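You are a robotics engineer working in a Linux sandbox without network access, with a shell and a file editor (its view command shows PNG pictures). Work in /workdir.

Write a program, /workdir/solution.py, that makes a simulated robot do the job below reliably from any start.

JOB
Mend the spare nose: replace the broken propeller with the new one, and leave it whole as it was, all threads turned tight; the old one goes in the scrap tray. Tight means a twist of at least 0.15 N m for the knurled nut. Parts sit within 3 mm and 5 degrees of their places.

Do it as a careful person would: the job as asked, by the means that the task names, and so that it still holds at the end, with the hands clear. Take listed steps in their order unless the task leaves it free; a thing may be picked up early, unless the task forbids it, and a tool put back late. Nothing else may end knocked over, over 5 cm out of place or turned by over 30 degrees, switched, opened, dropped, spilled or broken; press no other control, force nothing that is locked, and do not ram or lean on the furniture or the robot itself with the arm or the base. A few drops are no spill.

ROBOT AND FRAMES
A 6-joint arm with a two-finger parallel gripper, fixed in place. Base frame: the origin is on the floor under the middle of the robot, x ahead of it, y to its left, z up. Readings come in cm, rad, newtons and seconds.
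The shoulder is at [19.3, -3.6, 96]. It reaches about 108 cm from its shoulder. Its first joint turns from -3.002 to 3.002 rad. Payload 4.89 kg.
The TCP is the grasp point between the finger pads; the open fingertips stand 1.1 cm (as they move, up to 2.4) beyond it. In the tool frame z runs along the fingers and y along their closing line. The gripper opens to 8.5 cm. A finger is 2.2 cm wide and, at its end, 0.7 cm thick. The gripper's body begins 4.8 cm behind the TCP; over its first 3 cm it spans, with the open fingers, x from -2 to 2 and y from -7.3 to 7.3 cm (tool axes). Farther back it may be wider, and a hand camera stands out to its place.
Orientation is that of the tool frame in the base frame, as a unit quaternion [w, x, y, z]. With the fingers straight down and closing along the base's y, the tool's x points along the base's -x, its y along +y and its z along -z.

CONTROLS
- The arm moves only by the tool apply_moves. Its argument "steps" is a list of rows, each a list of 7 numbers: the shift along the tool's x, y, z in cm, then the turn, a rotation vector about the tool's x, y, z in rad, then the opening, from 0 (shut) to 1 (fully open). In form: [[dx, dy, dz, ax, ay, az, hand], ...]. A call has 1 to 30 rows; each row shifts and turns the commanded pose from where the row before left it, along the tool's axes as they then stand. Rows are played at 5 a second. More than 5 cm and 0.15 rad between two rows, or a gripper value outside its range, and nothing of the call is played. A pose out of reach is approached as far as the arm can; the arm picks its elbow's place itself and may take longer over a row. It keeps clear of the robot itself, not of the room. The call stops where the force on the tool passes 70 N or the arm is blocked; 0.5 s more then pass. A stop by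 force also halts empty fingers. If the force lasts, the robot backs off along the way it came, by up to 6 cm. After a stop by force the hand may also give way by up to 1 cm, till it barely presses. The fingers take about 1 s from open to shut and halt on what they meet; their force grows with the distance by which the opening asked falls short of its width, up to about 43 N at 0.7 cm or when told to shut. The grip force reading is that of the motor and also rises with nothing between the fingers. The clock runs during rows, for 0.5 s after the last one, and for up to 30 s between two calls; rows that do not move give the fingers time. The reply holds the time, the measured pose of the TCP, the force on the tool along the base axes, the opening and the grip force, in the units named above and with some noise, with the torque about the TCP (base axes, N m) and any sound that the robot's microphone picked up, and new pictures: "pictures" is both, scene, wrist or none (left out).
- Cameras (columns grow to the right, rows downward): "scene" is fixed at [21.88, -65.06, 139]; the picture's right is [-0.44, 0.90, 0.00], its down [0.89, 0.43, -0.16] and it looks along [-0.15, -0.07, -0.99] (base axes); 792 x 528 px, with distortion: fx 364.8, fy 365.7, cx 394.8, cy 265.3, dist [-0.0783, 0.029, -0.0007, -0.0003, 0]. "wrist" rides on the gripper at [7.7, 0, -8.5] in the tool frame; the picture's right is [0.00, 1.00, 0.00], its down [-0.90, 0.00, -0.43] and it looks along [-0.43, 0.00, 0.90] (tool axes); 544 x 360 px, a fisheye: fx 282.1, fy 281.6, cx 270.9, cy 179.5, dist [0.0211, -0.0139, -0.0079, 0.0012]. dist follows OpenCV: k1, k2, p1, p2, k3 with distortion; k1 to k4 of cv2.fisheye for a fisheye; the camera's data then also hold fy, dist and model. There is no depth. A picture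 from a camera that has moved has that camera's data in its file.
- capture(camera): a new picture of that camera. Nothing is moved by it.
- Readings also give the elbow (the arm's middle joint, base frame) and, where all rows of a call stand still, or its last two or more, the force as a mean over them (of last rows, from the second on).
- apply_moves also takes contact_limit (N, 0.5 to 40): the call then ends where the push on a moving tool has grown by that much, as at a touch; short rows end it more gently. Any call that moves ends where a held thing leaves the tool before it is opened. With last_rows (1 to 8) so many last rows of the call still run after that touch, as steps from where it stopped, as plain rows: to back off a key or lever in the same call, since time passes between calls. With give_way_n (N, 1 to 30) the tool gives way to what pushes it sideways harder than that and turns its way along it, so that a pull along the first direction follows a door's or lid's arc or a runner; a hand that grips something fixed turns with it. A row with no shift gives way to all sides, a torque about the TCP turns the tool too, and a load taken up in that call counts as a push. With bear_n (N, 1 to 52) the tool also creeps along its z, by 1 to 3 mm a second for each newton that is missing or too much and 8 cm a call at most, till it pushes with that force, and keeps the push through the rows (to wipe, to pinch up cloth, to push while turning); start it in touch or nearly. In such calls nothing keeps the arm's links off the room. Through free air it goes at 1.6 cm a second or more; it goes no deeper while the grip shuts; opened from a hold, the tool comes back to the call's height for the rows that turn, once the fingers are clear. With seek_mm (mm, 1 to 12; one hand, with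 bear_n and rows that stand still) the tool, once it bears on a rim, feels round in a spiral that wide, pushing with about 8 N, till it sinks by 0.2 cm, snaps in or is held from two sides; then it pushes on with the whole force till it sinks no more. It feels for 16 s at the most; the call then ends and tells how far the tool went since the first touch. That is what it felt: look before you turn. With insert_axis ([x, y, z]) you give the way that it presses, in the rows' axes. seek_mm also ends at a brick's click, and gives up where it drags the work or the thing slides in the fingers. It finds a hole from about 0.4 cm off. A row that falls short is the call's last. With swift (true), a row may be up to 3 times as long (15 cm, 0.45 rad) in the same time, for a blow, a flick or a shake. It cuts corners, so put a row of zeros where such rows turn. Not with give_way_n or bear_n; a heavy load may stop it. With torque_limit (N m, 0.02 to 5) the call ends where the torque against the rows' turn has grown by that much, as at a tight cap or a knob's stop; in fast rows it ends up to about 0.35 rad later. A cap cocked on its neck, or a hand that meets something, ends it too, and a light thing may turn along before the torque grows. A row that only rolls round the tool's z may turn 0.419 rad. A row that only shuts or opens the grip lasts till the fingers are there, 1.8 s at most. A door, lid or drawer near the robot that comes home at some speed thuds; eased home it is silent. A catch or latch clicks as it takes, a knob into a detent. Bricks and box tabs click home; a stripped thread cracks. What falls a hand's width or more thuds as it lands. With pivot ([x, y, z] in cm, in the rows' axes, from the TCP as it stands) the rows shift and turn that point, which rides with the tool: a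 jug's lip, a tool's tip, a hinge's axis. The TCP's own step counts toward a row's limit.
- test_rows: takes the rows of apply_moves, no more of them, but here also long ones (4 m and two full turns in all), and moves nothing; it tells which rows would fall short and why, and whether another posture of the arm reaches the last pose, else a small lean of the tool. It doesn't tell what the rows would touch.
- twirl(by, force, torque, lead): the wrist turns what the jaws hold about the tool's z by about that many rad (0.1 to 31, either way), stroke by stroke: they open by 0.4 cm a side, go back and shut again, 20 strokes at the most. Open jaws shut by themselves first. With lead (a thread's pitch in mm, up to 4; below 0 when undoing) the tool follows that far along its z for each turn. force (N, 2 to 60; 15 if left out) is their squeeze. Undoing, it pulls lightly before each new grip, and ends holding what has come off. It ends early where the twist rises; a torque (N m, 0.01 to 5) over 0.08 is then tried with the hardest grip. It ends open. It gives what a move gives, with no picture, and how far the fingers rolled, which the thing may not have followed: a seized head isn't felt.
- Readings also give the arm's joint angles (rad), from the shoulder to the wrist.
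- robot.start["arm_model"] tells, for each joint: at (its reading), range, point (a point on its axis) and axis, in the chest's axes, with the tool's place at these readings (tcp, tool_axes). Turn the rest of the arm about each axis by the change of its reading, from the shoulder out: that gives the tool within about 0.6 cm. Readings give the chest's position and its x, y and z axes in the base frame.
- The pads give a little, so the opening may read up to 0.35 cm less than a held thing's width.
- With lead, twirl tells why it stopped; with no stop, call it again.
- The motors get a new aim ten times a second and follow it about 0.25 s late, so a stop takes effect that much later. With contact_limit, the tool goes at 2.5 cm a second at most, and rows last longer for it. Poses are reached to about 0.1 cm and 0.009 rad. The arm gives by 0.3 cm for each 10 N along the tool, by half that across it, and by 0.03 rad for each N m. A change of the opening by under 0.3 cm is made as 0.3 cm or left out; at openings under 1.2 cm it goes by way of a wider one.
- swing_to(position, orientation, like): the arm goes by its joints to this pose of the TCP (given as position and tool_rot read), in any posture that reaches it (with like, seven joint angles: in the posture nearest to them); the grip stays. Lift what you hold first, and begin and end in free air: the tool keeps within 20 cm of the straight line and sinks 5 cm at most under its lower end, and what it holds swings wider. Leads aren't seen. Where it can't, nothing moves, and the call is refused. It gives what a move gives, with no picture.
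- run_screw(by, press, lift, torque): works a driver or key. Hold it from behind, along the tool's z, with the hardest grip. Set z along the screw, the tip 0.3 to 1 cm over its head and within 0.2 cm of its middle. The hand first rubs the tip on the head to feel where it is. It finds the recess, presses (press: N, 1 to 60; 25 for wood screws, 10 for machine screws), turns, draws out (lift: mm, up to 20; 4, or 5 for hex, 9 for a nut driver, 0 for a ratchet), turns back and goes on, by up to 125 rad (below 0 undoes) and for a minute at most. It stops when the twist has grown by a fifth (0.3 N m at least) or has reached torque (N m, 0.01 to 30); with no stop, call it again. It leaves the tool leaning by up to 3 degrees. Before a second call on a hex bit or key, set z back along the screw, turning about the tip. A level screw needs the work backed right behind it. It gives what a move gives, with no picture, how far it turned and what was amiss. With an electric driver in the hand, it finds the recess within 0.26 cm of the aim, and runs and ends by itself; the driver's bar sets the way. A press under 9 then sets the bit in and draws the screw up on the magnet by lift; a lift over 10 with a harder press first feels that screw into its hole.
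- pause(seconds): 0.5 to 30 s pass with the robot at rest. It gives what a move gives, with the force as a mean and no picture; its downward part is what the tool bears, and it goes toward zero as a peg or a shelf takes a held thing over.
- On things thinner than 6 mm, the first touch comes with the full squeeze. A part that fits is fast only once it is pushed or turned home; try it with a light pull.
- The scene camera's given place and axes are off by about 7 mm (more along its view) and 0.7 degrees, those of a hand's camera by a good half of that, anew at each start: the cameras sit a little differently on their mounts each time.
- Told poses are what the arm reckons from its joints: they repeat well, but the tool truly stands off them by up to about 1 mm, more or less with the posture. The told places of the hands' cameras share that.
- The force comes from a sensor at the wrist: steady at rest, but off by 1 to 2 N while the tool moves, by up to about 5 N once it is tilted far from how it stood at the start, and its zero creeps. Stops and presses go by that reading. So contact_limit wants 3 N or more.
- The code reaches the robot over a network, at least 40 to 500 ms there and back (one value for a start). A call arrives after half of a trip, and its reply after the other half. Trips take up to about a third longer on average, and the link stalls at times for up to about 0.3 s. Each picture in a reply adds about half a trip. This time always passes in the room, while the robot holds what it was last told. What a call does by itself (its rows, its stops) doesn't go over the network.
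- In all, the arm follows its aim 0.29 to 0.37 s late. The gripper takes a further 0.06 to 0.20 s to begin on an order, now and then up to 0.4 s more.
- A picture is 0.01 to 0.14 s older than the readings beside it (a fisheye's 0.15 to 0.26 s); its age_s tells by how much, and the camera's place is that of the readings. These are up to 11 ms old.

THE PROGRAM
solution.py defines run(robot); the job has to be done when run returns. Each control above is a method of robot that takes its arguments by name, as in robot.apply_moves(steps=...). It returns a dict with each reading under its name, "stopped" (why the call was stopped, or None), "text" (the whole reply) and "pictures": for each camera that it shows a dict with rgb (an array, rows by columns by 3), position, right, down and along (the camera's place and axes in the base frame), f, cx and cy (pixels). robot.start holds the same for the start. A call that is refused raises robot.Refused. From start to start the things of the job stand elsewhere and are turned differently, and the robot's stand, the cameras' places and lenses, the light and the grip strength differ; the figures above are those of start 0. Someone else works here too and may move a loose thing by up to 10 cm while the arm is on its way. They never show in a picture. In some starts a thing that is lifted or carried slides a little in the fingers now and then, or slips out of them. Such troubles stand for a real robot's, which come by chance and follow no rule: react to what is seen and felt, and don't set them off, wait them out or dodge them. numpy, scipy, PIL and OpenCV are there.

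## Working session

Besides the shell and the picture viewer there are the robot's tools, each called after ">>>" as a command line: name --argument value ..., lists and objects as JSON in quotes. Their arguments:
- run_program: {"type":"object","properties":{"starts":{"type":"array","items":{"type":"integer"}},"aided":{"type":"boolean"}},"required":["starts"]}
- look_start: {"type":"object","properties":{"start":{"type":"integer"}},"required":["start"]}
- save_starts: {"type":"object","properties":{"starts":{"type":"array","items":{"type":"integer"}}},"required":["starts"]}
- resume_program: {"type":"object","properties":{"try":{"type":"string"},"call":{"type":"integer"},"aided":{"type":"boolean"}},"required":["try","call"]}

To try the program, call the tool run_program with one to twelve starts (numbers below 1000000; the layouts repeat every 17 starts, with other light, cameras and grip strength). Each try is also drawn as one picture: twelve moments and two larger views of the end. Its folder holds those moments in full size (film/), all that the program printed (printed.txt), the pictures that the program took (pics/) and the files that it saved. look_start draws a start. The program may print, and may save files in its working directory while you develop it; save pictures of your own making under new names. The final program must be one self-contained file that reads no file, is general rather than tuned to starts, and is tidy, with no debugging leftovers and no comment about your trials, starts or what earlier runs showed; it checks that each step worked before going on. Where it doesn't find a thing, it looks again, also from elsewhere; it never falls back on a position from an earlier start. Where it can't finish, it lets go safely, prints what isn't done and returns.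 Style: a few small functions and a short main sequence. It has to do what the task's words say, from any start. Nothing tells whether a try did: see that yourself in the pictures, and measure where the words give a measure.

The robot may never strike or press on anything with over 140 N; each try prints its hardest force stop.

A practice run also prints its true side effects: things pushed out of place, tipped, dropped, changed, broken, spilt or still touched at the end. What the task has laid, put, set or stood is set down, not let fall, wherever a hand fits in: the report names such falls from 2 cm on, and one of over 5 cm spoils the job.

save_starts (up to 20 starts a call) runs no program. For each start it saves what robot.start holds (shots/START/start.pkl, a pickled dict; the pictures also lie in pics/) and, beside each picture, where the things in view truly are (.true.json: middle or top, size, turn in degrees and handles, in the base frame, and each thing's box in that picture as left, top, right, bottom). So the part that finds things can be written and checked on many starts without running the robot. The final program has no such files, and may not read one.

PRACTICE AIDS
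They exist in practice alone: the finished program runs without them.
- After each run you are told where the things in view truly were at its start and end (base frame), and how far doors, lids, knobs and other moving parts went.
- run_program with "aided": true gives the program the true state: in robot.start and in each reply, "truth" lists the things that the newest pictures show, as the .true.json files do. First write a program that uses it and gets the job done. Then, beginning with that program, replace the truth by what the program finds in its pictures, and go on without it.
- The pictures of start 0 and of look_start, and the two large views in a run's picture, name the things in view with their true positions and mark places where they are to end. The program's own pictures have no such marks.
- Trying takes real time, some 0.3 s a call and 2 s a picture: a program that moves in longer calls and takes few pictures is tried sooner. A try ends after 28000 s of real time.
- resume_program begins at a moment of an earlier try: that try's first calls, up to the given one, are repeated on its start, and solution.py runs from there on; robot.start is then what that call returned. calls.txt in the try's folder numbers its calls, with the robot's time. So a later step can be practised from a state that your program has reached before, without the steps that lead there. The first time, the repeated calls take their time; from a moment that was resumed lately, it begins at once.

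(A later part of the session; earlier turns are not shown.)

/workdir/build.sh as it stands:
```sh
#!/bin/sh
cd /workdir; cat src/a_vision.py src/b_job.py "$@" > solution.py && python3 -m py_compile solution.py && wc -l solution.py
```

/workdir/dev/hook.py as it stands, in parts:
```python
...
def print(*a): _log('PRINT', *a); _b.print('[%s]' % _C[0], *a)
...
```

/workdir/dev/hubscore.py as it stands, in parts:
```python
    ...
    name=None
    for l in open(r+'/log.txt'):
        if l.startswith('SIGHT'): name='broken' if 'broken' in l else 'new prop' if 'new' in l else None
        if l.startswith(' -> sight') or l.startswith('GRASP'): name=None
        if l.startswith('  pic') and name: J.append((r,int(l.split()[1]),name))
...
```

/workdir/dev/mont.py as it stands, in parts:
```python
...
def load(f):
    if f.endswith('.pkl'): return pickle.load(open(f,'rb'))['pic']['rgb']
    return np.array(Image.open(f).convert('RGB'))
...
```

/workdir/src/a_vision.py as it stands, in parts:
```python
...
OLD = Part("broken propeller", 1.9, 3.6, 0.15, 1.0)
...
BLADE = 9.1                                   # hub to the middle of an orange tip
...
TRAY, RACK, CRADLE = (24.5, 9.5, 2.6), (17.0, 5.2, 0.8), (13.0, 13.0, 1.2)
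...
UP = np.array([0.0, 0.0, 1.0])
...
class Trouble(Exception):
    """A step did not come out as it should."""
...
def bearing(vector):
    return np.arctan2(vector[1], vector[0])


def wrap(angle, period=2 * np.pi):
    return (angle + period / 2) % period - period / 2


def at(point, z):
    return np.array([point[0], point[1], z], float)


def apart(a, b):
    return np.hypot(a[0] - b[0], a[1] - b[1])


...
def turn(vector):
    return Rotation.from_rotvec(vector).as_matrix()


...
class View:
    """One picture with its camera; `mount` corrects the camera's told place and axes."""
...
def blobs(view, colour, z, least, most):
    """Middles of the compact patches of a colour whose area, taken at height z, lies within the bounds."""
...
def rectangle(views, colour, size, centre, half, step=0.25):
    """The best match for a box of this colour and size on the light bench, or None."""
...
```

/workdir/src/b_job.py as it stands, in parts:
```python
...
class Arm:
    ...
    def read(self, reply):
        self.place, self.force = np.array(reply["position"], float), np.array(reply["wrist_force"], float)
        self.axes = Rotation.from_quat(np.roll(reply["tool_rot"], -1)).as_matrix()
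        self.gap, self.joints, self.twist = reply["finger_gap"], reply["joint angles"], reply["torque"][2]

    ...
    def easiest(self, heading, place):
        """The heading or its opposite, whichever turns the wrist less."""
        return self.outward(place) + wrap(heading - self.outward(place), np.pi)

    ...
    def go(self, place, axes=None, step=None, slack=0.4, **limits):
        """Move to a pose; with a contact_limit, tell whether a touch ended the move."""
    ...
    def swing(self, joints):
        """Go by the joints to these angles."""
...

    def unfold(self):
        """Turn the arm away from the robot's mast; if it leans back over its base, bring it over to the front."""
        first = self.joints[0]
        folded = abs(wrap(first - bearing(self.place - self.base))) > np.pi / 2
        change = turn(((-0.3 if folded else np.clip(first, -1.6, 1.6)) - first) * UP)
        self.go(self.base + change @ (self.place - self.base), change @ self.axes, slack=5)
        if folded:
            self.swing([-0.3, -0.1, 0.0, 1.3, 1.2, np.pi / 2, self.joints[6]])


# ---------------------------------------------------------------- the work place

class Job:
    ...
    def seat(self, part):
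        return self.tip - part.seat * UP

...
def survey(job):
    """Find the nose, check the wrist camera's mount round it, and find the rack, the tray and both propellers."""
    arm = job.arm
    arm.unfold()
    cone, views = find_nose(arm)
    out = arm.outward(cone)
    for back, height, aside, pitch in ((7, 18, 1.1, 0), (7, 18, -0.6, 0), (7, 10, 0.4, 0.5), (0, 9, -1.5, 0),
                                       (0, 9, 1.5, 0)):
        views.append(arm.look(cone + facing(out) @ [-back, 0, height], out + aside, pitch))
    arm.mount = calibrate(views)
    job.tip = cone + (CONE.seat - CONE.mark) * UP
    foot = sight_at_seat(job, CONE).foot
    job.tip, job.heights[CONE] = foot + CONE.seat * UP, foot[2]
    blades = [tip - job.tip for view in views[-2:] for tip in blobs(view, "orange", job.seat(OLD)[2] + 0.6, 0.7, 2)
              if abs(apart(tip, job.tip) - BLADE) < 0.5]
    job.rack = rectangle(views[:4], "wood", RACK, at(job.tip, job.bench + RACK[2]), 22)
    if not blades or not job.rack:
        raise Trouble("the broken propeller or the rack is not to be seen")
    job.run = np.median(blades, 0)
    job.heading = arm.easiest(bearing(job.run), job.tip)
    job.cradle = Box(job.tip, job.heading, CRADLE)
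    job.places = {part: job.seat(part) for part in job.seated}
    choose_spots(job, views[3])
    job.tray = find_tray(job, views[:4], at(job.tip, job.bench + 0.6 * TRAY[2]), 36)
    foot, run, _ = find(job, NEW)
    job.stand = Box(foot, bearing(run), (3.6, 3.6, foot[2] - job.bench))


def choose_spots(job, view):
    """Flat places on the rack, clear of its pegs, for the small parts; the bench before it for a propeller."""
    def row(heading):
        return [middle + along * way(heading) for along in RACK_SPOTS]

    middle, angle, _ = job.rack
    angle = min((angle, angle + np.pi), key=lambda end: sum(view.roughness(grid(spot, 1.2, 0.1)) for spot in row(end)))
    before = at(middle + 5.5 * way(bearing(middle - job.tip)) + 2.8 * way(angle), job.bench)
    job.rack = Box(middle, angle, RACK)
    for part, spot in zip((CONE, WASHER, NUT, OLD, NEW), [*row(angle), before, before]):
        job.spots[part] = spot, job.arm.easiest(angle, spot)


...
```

View /tmp/v.png

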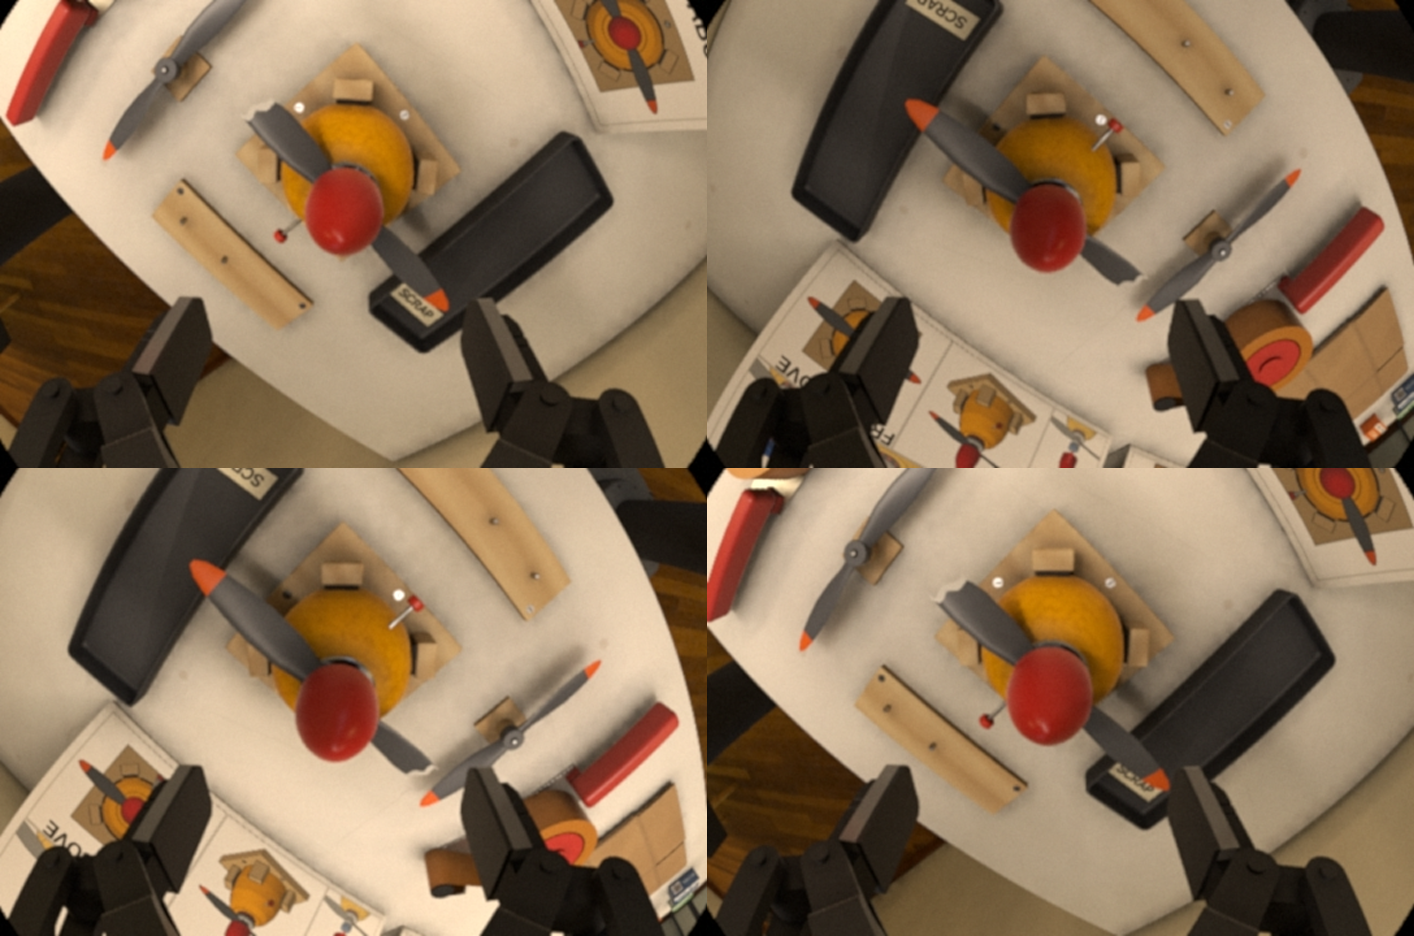

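>>> save_starts --starts '[307]'

```text
shots/307: start.pkl, pics/000_scene.true.json, pics/000_wrist.true.json
```

```bash
cd /workdir && cat > /tmp/s.py <<'E'
import pickle,glob,numpy as np
np.set_printoptions(precision=2,suppress=True,linewidth=200)
rows=[]
for f in sorted(glob.glob('shots/*/start.pkl'),key=lambda f:int(f.split('/')[1])):
    s=pickle.load(open(f,'rb')); j=np.array(s['joint angles'])
    rows.append((int(f.split('/')[1]),j,s['position']))
print(len(rows))
for n,j,p in rows:
    if abs(j[5]-1.571)>0.1 or j[3]<0 or abs(j[2])>0.1 or n==307: print(n,j,p)
print(s['arm_model']['range'])
E
python3 /tmp/s.py
```

```text
160
307 [-2.11  0.79  0.    0.37  4.3  -1.57  1.03] [-11.09, -54.96, 117.55]
[[-2.96706, 2.96706], [-1.65806, 1.95477], [0.0, 0.0], [0.03491, 2.86234], [-1.15192, 4.76475], [-2.96706, 2.96706], [-3.05433, 3.05433]]
```

```bash
cd /workdir && python3 - <<'E'
import re
p='src/b_job.py'; s=open(p).read()
old=s[s.index('    def unfold(self):'):s.index('# ---------------------------------------------------------------- the work place')]
new='''    def unfold(self):
        """Turn the arm away from the robot's mast; if it leans back or its wrist is flipped, change its posture."""
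        first = self.joints[0]
        awkward = abs(wrap(first - bearing(self.place - self.base))) > np.pi / 2 or self.joints[5] < 0
        change = turn(((-0.3 if awkward else np.clip(first, -1.6, 1.6)) - first) * UP)
        self.go(self.base + change @ (self.place - self.base), change @ self.axes, slack=5)
        if awkward:
            self.swing([-0.3, -0.1, 0.0, 1.3, 1.2, np.pi / 2, self.joints[6]])


'''
s=s.replace(old,new)
old=s[s.index('    blades = [tip - job.tip for view in views[-2:]'):s.index('    job.heading = arm.easiest(bearing(job.run), job.tip)')]
new='''    job.run = find_blade(job, views)
    job.rack = rectangle(views[:4], "wood", RACK, at(job.tip, job.bench + RACK[2]), 22)
    if not job.rack:
        raise Trouble("the rack is not to be seen")
'''
s=s.replace(old,new)
s=s.replace('''def choose_spots(job, view):''','''def find_blade(job, views):
    """From the shaft to the fitted propeller's orange tip: the place that most views agree on."""
    runs = [tip - job.tip for view in views for tip in blobs(view, "orange", job.seat(OLD)[2] + 0.6, 0.45, 2.6)
            if abs(apart(tip, job.tip) - BLADE) < 0.6]
    agreed = max(([other for other in runs if apart(run, other) < 0.5] for run in runs), key=len, default=[])
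    if len(agreed) < 2:
        raise Trouble("the broken propeller is not to be seen")
    return np.median(agreed, 0)


def choose_spots(job, view):''')
open(p,'w').write(s)
E
cat dev/plan_start.py; cat > /tmp/t.py <<'E'
import sys,pickle,glob,re,os,numpy as np
exec(open('/workdir/src/a_vision.py').read()+open('/workdir/src/b_job.py').read())
np.set_printoptions(precision=2,suppress=True)
class J(Job):
    def __init__(s): pass
out=[]
for d in sorted(glob.glob('/workdir/runs/0[34]*_start*')):
    if not os.path.exists(d+'/log.txt'): continue
    L=open(d+'/log.txt').read()
    if 'CALIBRATE' not in L or ' -> sight' not in L: continue
    pre=L[:L.index('CALIBRATE')]
    pics=[int(x) for x in re.findall(r'pic (\d+)',pre)][-7:]
    m=re.search(r' -> sight \[([^\]]*)\].*\n\s*truth \[([^\]]*)\] \[[^\]]*\] (\S+)',L)
    if not m: continue
    foot=np.array(m.group(1).split(),float); yaw=float(m.group(3))
    mount=pickle.load(open(d+'/%03d.pkl'%(pics[-1]+1),'rb'))['mount']
    views=[View(pickle.load(open(d+'/%03d.pkl'%n,'rb'))['pic'],mount) for n in pics]
    j=J(); j.tip=foot+2.5*UP
    runs = [tip - j.tip for view in views for tip in blobs(view, "orange", j.seat(OLD)[2] + 0.6, 0.45, 2.6) if abs(apart(tip, j.tip) - BLADE) < 0.6]
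    groups=sorted([len([o for o in runs if apart(r,o)<0.5]) for r in runs])
    try: r=find_blade(j,views); e=np.degrees(wrap(bearing(r)-np.radians(yaw)))
    except Trouble: e=999
    out.append((groups[-1] if groups else 0,len(runs),round(e,1),d.split('/')[-1]))
out.sort()
print(len(out)); print(out[:25]); print('max err',max(abs(o[2]) for o in out)); print('with outliers',[o for o in out if o[1]>o[0]])
E
python3 /tmp/t.py
```

```text
def run(robot):
    job = Job(_Spy(robot))
    try:
        survey(job)
        print('surveyed', job.tip, job.heading, job.tray[:2], job.rack[:2], job.stand[:2])
    except (Trouble, robot.Refused) as t:
        print('FAILED', t)
70
[(6, 7, np.float64(0.0), '047_start300'), (7, 7, np.float64(-0.9), '047_start302'), (7, 7, np.float64(-0.5), '034_start121'), (7, 7, np.float64(-0.2), '033_start104'), (7, 7, np.float64(-0.2), '046_start104'), (7, 7, np.float64(0.0), '034_start118'), (7, 7, np.float64(0.0), '047_start301'), (7, 7, np.float64(0.5), '034_start120'), (7, 8, np.float64(-0.7), '032_start105'), (7, 8, np.float64(-0.5), '034_start115'), (7, 8, np.float64(-0.4), '033_start105'), (7, 8, np.float64(-0.4), '045_start282'), (7, 8, np.float64(-0.3), '032_start103'), (7, 8, np.float64(-0.3), '033_start108'), (7, 8, np.float64(-0.3), '034_start122'), (7, 8, np.float64(-0.3), '040_start199'), (7, 8, np.float64(-0.3), '045_start158'), (7, 8, np.float64(-0.3), '045_start193'), (7, 8, np.float64(-0.3), '045_start206'), (7, 8, np.float64(-0.2), '030_start106'), (7, 8, np.float64(-0.2), '030_start112'), (7, 8, np.float64(-0.2), '033_start102'), (7, 8, np.float64(-0.2), '033_start103'), (7, 8, np.float64(-0.2), '033_start106'), (7, 8, np.float64(-0.2), '040_start158')]
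max err 0.9
with outliers [(6, 7, np.float64(0.0), '047_start300'), (7, 8, np.float64(-0.7), '032_start105'), (7, 8, np.float64(-0.5), '034_start115'), (7, 8, np.float64(-0.4), '033_start105'), (7, 8, np.float64(-0.4), '045_start282'), (7, 8, np.float64(-0.3), '032_start103'), (7, 8, np.float64(-0.3), '033_start108'), (7, 8, np.float64(-0.3), '034_start122'), (7, 8, np.float64(-0.3), '040_start199'), (7, 8, np.float64(-0.3), '045_start158'), (7, 8, np.float64(-0.3), '045_start193'), (7, 8, np.float64(-0.3), '045_start206'), (7, 8, np.float64(-0.2), '030_start106'), (7, 8, np.float64(-0.2), '030_start112'), (7, 8, np.float64(-0.2), '033_start102'), (7, 8, np.float64(-0.2), '033_start103'), (7, 8, np.float64(-0.2), '033_start106'), (7, 8, np.float64(-0.2), '040_start158'), (7, 8, np.float64(-0.2), '040_start198'), (7, 8, np.float64(-0.2), '045_start241'), (7, 8, np.float64(-0.2), '045_start261'), (7, 8, np.float64(-0.2), '045_start285'), (7, 8, np.float64(-0.2), '047_start304'), (7, 8, np.float64(-0.2), '047_start306'), (7, 8, np.float64(-0.1), '033_start112'), (7, 8, np.float64(-0.1), '033_start113'), (7, 8, np.float64(-0.1), '034_start117'), (7, 8, np.float64(-0.1), '040_start188'), (7, 8, np.float64(-0.1), '045_start185'), (7, 8, np.float64(-0.1), '047_start309'), (7, 8, np.float64(-0.0), '031_start105'), (7, 8, np.float64(-0.0), '031_start109'), (7, 8, np.float64(0.0), '031_start110'), (7, 8, np.float64(-0.0), '033_start111'), (7, 8, np.float64(0.0), '040_start147'), (7, 8, np.float64(-0.0), '046_start102'), (7, 8, np.float64(-0.0), '046_start108'), (7, 8, np.float64(0.1), '031_start103'), (7, 8, np.float64(0.1), '033_start107'), (7, 8, np.float64(0.1), '033_start110'), (7, 8, np.float64(0.1), '034_start110'), (7, 8, np.float64(0.1), '034_start119'), (7, 8, np.float64(0.1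), '040_start124'), (7, 8, np.float64(0.1), '045_start179'), (7, 8, np.float64(0.1), '047_start303'), (7, 8, np.float64(0.1), '047_start305'), (7, 8, np.float64(0.2), '032_start109'), (7, 8, np.float64(0.2), '033_start109'), (7, 8, np.float64(0.2), '034_start114'), (7, 8, np.float64(0.2), '034_start116'), (7, 8, np.float64(0.2), '045_start289'), (7, 8, np.float64(0.2), '046_start109'), (7, 8, np.float64(0.2), '047_start310'), (7, 8, np.float64(0.3), '034_start123'), (7, 8, np.float64(0.3), '040_start141'), (7, 8, np.float64(0.3), '040_start149'), (7, 8, np.float64(0.3), '047_start308'), (7, 8, np.float64(0.3), '047_start311'), (7, 8, np.float64(0.4), '032_start110'), (7, 8, np.float64(0.4), '040_start156'), (7, 8, np.float64(0.4), '040_start179'), (7, 8, np.float64(0.4), '045_start149'), (7, 8, np.float64(0.6), '045_start188')]
```

>>> save_starts --starts '[400,401,402,403,404,405,406,407,408,409,410,411,412,413,414,415,416,417,418,419]'

```text
shots/400: start.pkl, pics/000_scene.true.json, pics/000_wrist.true.json
shots/401: start.pkl, pics/000_scene.true.json, pics/000_wrist.true.json
shots/402: start.pkl, pics/000_scene.true.json, pics/000_wrist.true.json
shots/403: start.pkl, pics/000_scene.true.json, pics/000_wrist.true.json
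shots/404: start.pkl, pics/000_scene.true.json, pics/000_wrist.true.json
shots/405: start.pkl, pics/000_scene.true.json, pics/000_wrist.true.json
shots/406: start.pkl, pics/000_scene.true.json, pics/000_wrist.true.json
shots/407: start.pkl, pics/000_scene.true.json, pics/000_wrist.true.json
shots/408: start.pkl, pics/000_scene.true.json, pics/000_wrist.true.json
shots/409: start.pkl, pics/000_scene.true.json, pics/000_wrist.true.json
shots/410: start.pkl, pics/000_scene.true.json, pics/000_wrist.true.json
shots/411: start.pkl, pics/000_scene.true.json, pics/000_wrist.true.json
shots/412: start.pkl, pics/000_scene.true.json, pics/000_wrist.true.json
shots/413: start.pkl, pics/000_scene.true.json, pics/000_wrist.true.json
shots/414: start.pkl, pics/000_scene.true.json, pics/000_wrist.true.json
shots/415: start.pkl, pics/000_scene.true.json, pics/000_wrist.true.json
shots/416: start.pkl, pics/000_scene.true.json, pics/000_wrist.true.json
shots/417: start.pkl, pics/000_scene.true.json, pics/000_wrist.true.json
shots/418: start.pkl, pics/000_scene.true.json, pics/000_wrist.true.json
shots/419: start.pkl, pics/000_scene.true.json, pics/000_wrist.true.json
```

>>> save_starts --starts '[420,421,422,423,424,425,426,427,428,429,430,431,432,433,434,435,436,437,438,439]'

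```text
shots/420: start.pkl, pics/000_scene.true.json, pics/000_wrist.true.json
shots/421: start.pkl, pics/000_scene.true.json, pics/000_wrist.true.json
shots/422: start.pkl, pics/000_scene.true.json, pics/000_wrist.true.json
shots/423: start.pkl, pics/000_scene.true.json, pics/000_wrist.true.json
shots/424: start.pkl, pics/000_scene.true.json, pics/000_wrist.true.json
shots/425: start.pkl, pics/000_scene.true.json, pics/000_wrist.true.json
shots/426: start.pkl, pics/000_scene.true.json, pics/000_wrist.true.json
shots/427: start.pkl, pics/000_scene.true.json, pics/000_wrist.true.json
shots/428: start.pkl, pics/000_scene.true.json, pics/000_wrist.true.json
shots/429: start.pkl, pics/000_scene.true.json, pics/000_wrist.true.json
shots/430: start.pkl, pics/000_scene.true.json, pics/000_wrist.true.json
shots/431: start.pkl, pics/000_scene.true.json, pics/000_wrist.true.json
shots/432: start.pkl, pics/000_scene.true.json, pics/000_wrist.true.json
shots/433: start.pkl, pics/000_scene.true.json, pics/000_wrist.true.json
shots/434: start.pkl, pics/000_scene.true.json, pics/000_wrist.true.json
shots/435: start.pkl, pics/000_scene.true.json, pics/000_wrist.true.json
shots/436: start.pkl, pics/000_scene.true.json, pics/000_wrist.true.json
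shots/437: start.pkl, pics/000_scene.true.json, pics/000_wrist.true.json
shots/438: start.pkl, pics/000_scene.true.json, pics/000_wrist.true.json
shots/439: start.pkl, pics/000_scene.true.json, pics/000_wrist.true.json
```

>>> save_starts --starts '[440,441,442,443,444,445,446,447,448,449,450,451,452,453,454,455,456,457,458,459]'

```text
shots/440: start.pkl, pics/000_scene.true.json, pics/000_wrist.true.json
shots/441: start.pkl, pics/000_scene.true.json, pics/000_wrist.true.json
shots/442: start.pkl, pics/000_scene.true.json, pics/000_wrist.true.json
shots/443: start.pkl, pics/000_scene.true.json, pics/000_wrist.true.json
shots/444: start.pkl, pics/000_scene.true.json, pics/000_wrist.true.json
shots/445: start.pkl, pics/000_scene.true.json, pics/000_wrist.true.json
shots/446: start.pkl, pics/000_scene.true.json, pics/000_wrist.true.json
shots/447: start.pkl, pics/000_scene.true.json, pics/000_wrist.true.json
shots/448: start.pkl, pics/000_scene.true.json, pics/000_wrist.true.json
shots/449: start.pkl, pics/000_scene.true.json, pics/000_wrist.true.json
shots/450: start.pkl, pics/000_scene.true.json, pics/000_wrist.true.json
shots/451: start.pkl, pics/000_scene.true.json, pics/000_wrist.true.json
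shots/452: start.pkl, pics/000_scene.true.json, pics/000_wrist.true.json
shots/453: start.pkl, pics/000_scene.true.json, pics/000_wrist.true.json
shots/454: start.pkl, pics/000_scene.true.json, pics/000_wrist.true.json
shots/455: start.pkl, pics/000_scene.true.json, pics/000_wrist.true.json
shots/456: start.pkl, pics/000_scene.true.json, pics/000_wrist.true.json
shots/457: start.pkl, pics/000_scene.true.json, pics/000_wrist.true.json
shots/458: start.pkl, pics/000_scene.true.json, pics/000_wrist.true.json
shots/459: start.pkl, pics/000_scene.true.json, pics/000_wrist.true.json
```

>>> save_starts --starts '[460,461,462,463,464,465,466,467,468,469,470,471,472,473,474,475,476,477,478,479]'

```text
shots/460: start.pkl, pics/000_scene.true.json, pics/000_wrist.true.json
shots/461: start.pkl, pics/000_scene.true.json, pics/000_wrist.true.json
shots/462: start.pkl, pics/000_scene.true.json, pics/000_wrist.true.json
shots/463: start.pkl, pics/000_scene.true.json, pics/000_wrist.true.json
shots/464: start.pkl, pics/000_scene.true.json, pics/000_wrist.true.json
shots/465: start.pkl, pics/000_scene.true.json, pics/000_wrist.true.json
shots/466: start.pkl, pics/000_scene.true.json, pics/000_wrist.true.json
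shots/467: start.pkl, pics/000_scene.true.json, pics/000_wrist.true.json
shots/468: start.pkl, pics/000_scene.true.json, pics/000_wrist.true.json
shots/469: start.pkl, pics/000_scene.true.json, pics/000_wrist.true.json
shots/470: start.pkl, pics/000_scene.true.json, pics/000_wrist.true.json
shots/471: start.pkl, pics/000_scene.true.json, pics/000_wrist.true.json
shots/472: start.pkl, pics/000_scene.true.json, pics/000_wrist.true.json
shots/473: start.pkl, pics/000_scene.true.json, pics/000_wrist.true.json
shots/474: start.pkl, pics/000_scene.true.json, pics/000_wrist.true.json
shots/475: start.pkl, pics/000_scene.true.json, pics/000_wrist.true.json
shots/476: start.pkl, pics/000_scene.true.json, pics/000_wrist.true.json
shots/477: start.pkl, pics/000_scene.true.json, pics/000_wrist.true.json
shots/478: start.pkl, pics/000_scene.true.json, pics/000_wrist.true.json
shots/479: start.pkl, pics/000_scene.true.json, pics/000_wrist.true.json
```

>>> save_starts --starts '[480,481,482,483,484,485,486,487,488,489,490,491,492,493,494,495,496,497,498,499]'

```text
shots/480: start.pkl, pics/000_scene.true.json, pics/000_wrist.true.json
shots/481: start.pkl, pics/000_scene.true.json, pics/000_wrist.true.json
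shots/482: start.pkl, pics/000_scene.true.json, pics/000_wrist.true.json
shots/483: start.pkl, pics/000_scene.true.json, pics/000_wrist.true.json
shots/484: start.pkl, pics/000_scene.true.json, pics/000_wrist.true.json
shots/485: start.pkl, pics/000_scene.true.json, pics/000_wrist.true.json
shots/486: start.pkl, pics/000_scene.true.json, pics/000_wrist.true.json
shots/487: start.pkl, pics/000_scene.true.json, pics/000_wrist.true.json
shots/488: start.pkl, pics/000_scene.true.json, pics/000_wrist.true.json
shots/489: start.pkl, pics/000_scene.true.json, pics/000_wrist.true.json
shots/490: start.pkl, pics/000_scene.true.json, pics/000_wrist.true.json
shots/491: start.pkl, pics/000_scene.true.json, pics/000_wrist.true.json
shots/492: start.pkl, pics/000_scene.true.json, pics/000_wrist.true.json
shots/493: start.pkl, pics/000_scene.true.json, pics/000_wrist.true.json
shots/494: start.pkl, pics/000_scene.true.json, pics/000_wrist.true.json
shots/495: start.pkl, pics/000_scene.true.json, pics/000_wrist.true.json
shots/496: start.pkl, pics/000_scene.true.json, pics/000_wrist.true.json
shots/497: start.pkl, pics/000_scene.true.json, pics/000_wrist.true.json
shots/498: start.pkl, pics/000_scene.true.json, pics/000_wrist.true.json
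shots/499: start.pkl, pics/000_scene.true.json, pics/000_wrist.true.json
```

```bash
cd /workdir && cat > /tmp/s.py <<'E'
import pickle,glob,numpy as np
np.set_printoptions(precision=2,suppress=True,linewidth=200)
rows=[]
for f in sorted(glob.glob('shots/*/start.pkl'),key=lambda f:int(f.split('/')[1])):
    s=pickle.load(open(f,'rb')); j=np.array(s['joint angles'])
    base=np.array(s['chest position'])+np.array(s['chest axes']).T@s['arm_model']['point'][0]
    p=np.array(s['position']); d=p-base
    fold=abs((j[0]-np.arctan2(d[1],d[0])+np.pi)%(2*np.pi)-np.pi)>np.pi/2
    rows.append((int(f.split('/')[1]),j,p,fold,np.hypot(*d[:2]),s['tool_rot']))
print(len(rows), 'folded', sum(r[3] for r in rows))
for n,j,p,fold,r,q in rows:
    if abs(j[5]-1.571)>0.1 or j[3]<0.5 or abs(j[2])>0.1 or r<30 or abs(j[0])>2.6 and not fold: print(n,j,p,fold,round(r))
J=np.array([r[1] for r in rows if not r[3]]); print(J.min(0),J.max(0))
J=np.array([r[1] for r in rows if r[3]]); print(J.min(0),J.max(0))
P=np.array([r[2] for r in rows]); print(P.min(0),P.max(0), min(r[4] for r in rows), max(r[4] for r in rows))
E
python3 /tmp/s.py; ./build.sh dev/hook.py dev/plan_start.py
```

```text
260 folded 26
147 [-2.09  0.91  0.    0.18  1.09  1.57 -2.09] [-21.36 -74.56 116.01] False 79
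179 [-2.14  0.81  0.    0.48  1.29  1.57 -2.14] [-25.05 -73.43 111.72] False 80
185 [-2.27  0.92  0.    0.21  1.13  1.57 -2.27] [-34.62 -69.39 114.18] False 80
193 [-2.32  0.99  0.    0.06  1.05  1.57 -2.32] [-38.51 -67.39 114.49] False 81
307 [-2.11  0.79  0.    0.37  4.3  -1.57  1.03] [-11.09 -54.96 117.55] False 58
457 [-2.13  0.89  0.    0.25  1.14  1.57 -2.13] [-24.57 -73.59 115.1 ] False 80
468 [-2.15  0.9   0.    0.23  1.13  1.57 -2.15] [-25.96 -73.14 115.04] False 80
[-2.32 -0.3   0.    0.06  1.05 -1.57 -2.32] [-0.19  0.99  0.    1.96  4.3   1.57  1.03]
[ 1.2  -1.4   0.    1.18 -0.22  1.57  1.2 ] [ 1.56 -1.39  0.    1.24 -0.16  1.57  1.56]
[-38.51 -76.92 104.54] [ 61.4    4.25 117.69] 38.66892423846311 80.76131787830113
1025 solution.py
```

>>> run_program --starts '[307]' --aided true

```text
start 307: the program ran to its end; ended at 69 s after 33 calls; force stops 0; side effects: none; picture: runs/054_start307/film.png
truly, at the start (base frame, cm): new propeller middle [31.0, -53.7, 76.5], turned -45.0 degrees; spinner cone middle [24.0, -67.8, 86.8], turned -135.0 degrees; broken propeller middle [23.0, -68.8, 83.9], turned -135.0 degrees; scrap tray top [9.8, -77.5, 74.4], turned -114.0 degrees
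truly, at the end (base frame, cm): new propeller middle [31.0, -53.7, 76.5], turned -45.0 degrees; spinner cone middle [24.0, -67.8, 86.8], turned -135.0 degrees; broken propeller middle [23.0, -68.8, 83.9], turned -135.0 degrees; scrap tray top [9.8, -77.5, 74.4], turned -114.0 degrees; red tape gun middle [40.8, -44.4, 76.9], turned -43.0 degrees; propeller leaflet middle [43.2, -86.0, 87.3], turned -136.0 degrees; brown carton right wall middle [52.2, -28.9, 74.4], turned to 2.0 degrees (shut 90.0, open 0.0); brown carton right top flap middle [57.6, -34.3, 74.4], turned to -0.0 degrees (shut 90.0, open 0.0); scrap tray middle [9.8, -77.5, 75.3], turned -114.0 degrees; brown carton right bottom flap middle [46.9, -23.6, 74.4], turned to -0.0 degrees (shut 90.0, open 0.0); brown carton back wall middle [54.2, -27.0, 75.0], turned to 178.0 degrees (shut 90.0, open 0.0); brown carton back top flap middle [59.8, -32.6, 75.0], turned to 0.0 degrees (shut 90.0, open 0.0); brown carton back bottom flap middle [48.6, -21.4, 75.0], turned to 0.0 degrees (shut 90.0, open 0.0)
truly, parts that move: brown carton left bottom flap turns from 90 (shut) to 0 (open) degrees: 0 at the start, 0 to 0 on the way, 0 at the end; brown carton left wall turns from 90 (shut) to 0 (open) degrees: 2 at the start, 2 to 2 on the way, 2 at the end; brown carton front bottom flap turns from 90 (shut) to 0 (open) degrees: 0 at the start, 0 to 0 on the way, 0 at the end; brown carton right top flap turns from 90 (shut) to 0 (open) degrees: -0 at the start, -0 to -0 on the way, -0 at the end; brown carton right wall turns from 90 (shut) to 0 (open) degrees: 2 at the start, 2 to 2 on the way, 2 at the end; brown carton right bottom flap turns from 90 (shut) to 0 (open) degrees: -0 at the start, -0 to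 -0 on the way, -0 at the end; brown carton back wall turns from 90 (shut) to 0 (open) degrees: 178 at the start, 178 to 178 on the way, 178 at the end; brown carton back top flap turns from 90 (shut) to 0 (open) degrees: 0 at the start, 0 to 0 on the way, 0 at the end
[33] surveyed [ 24.03 -67.68  86.86] -2.3572254028369244 (array([  9.78, -77.43,  75.42]), np.float64(2.722713633111154)) (array([ 13.78, -57.43,  74.66]), np.float64(0.7853981633974483)) (array([ 31.06, -53.54,  75.95]), np.float64(2.355892750239741))
```

```bash
cd /workdir && head -12 runs/054_start307/log.txt | cut -c1-250
```

```text
  #1 apply 6.4 [63.49, -3.91, 117.48] [-0.5, -0.4, 0.1] 0.01 8.51 q7 1.0 
  #2 swing 11.5 [50.34, 0.28, 128.27] [-0.1, 0.9, -0.5] 0.01 8.51 q7 1.0 {'like': [-0.3, -0.1, 0.0, 1.3, 1.2, 1.5707963267948966, 1.037]}
FIND_NOSE 
  pic 1
  #4 apply 17.0 [16.32, -56.06, 111.93] [0.1, 0.0, -0.4] 0.01 8.51 q7 -0.1 
  pic 2
  #6 apply 18.9 [28.5, -55.13, 112.02] [0.9, 0.6, 0.2] 0.02 8.51 q7 0.1 
  pic 3
  #8 apply 21.7 [22.9, -60.99, 102.99] [0.1, 0.3, 0.8] 0.03 8.51 q7 -1.1 
  pic 4
  #10 apply 25.5 [22.89, -60.82, 102.98] [-0.3, -0.5, 0.3] 0.01 8.51 q7 0.6 
  pic 5
```

View /workdir/runs/054_start307/film.png

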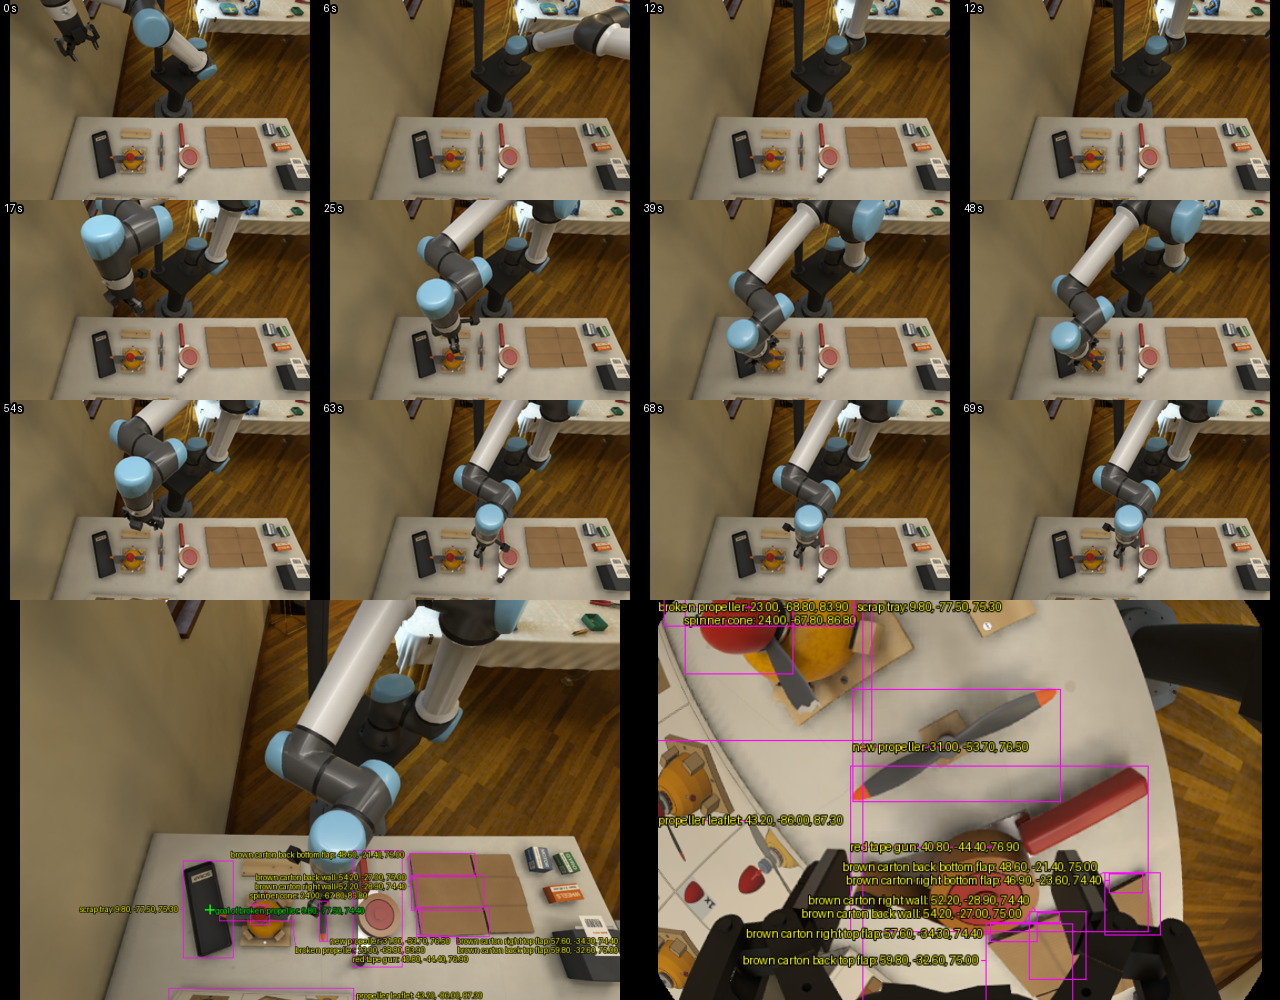

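```bash
cd /workdir && ./build.sh dev/hook.py
```

```text
1017 solution.py
```

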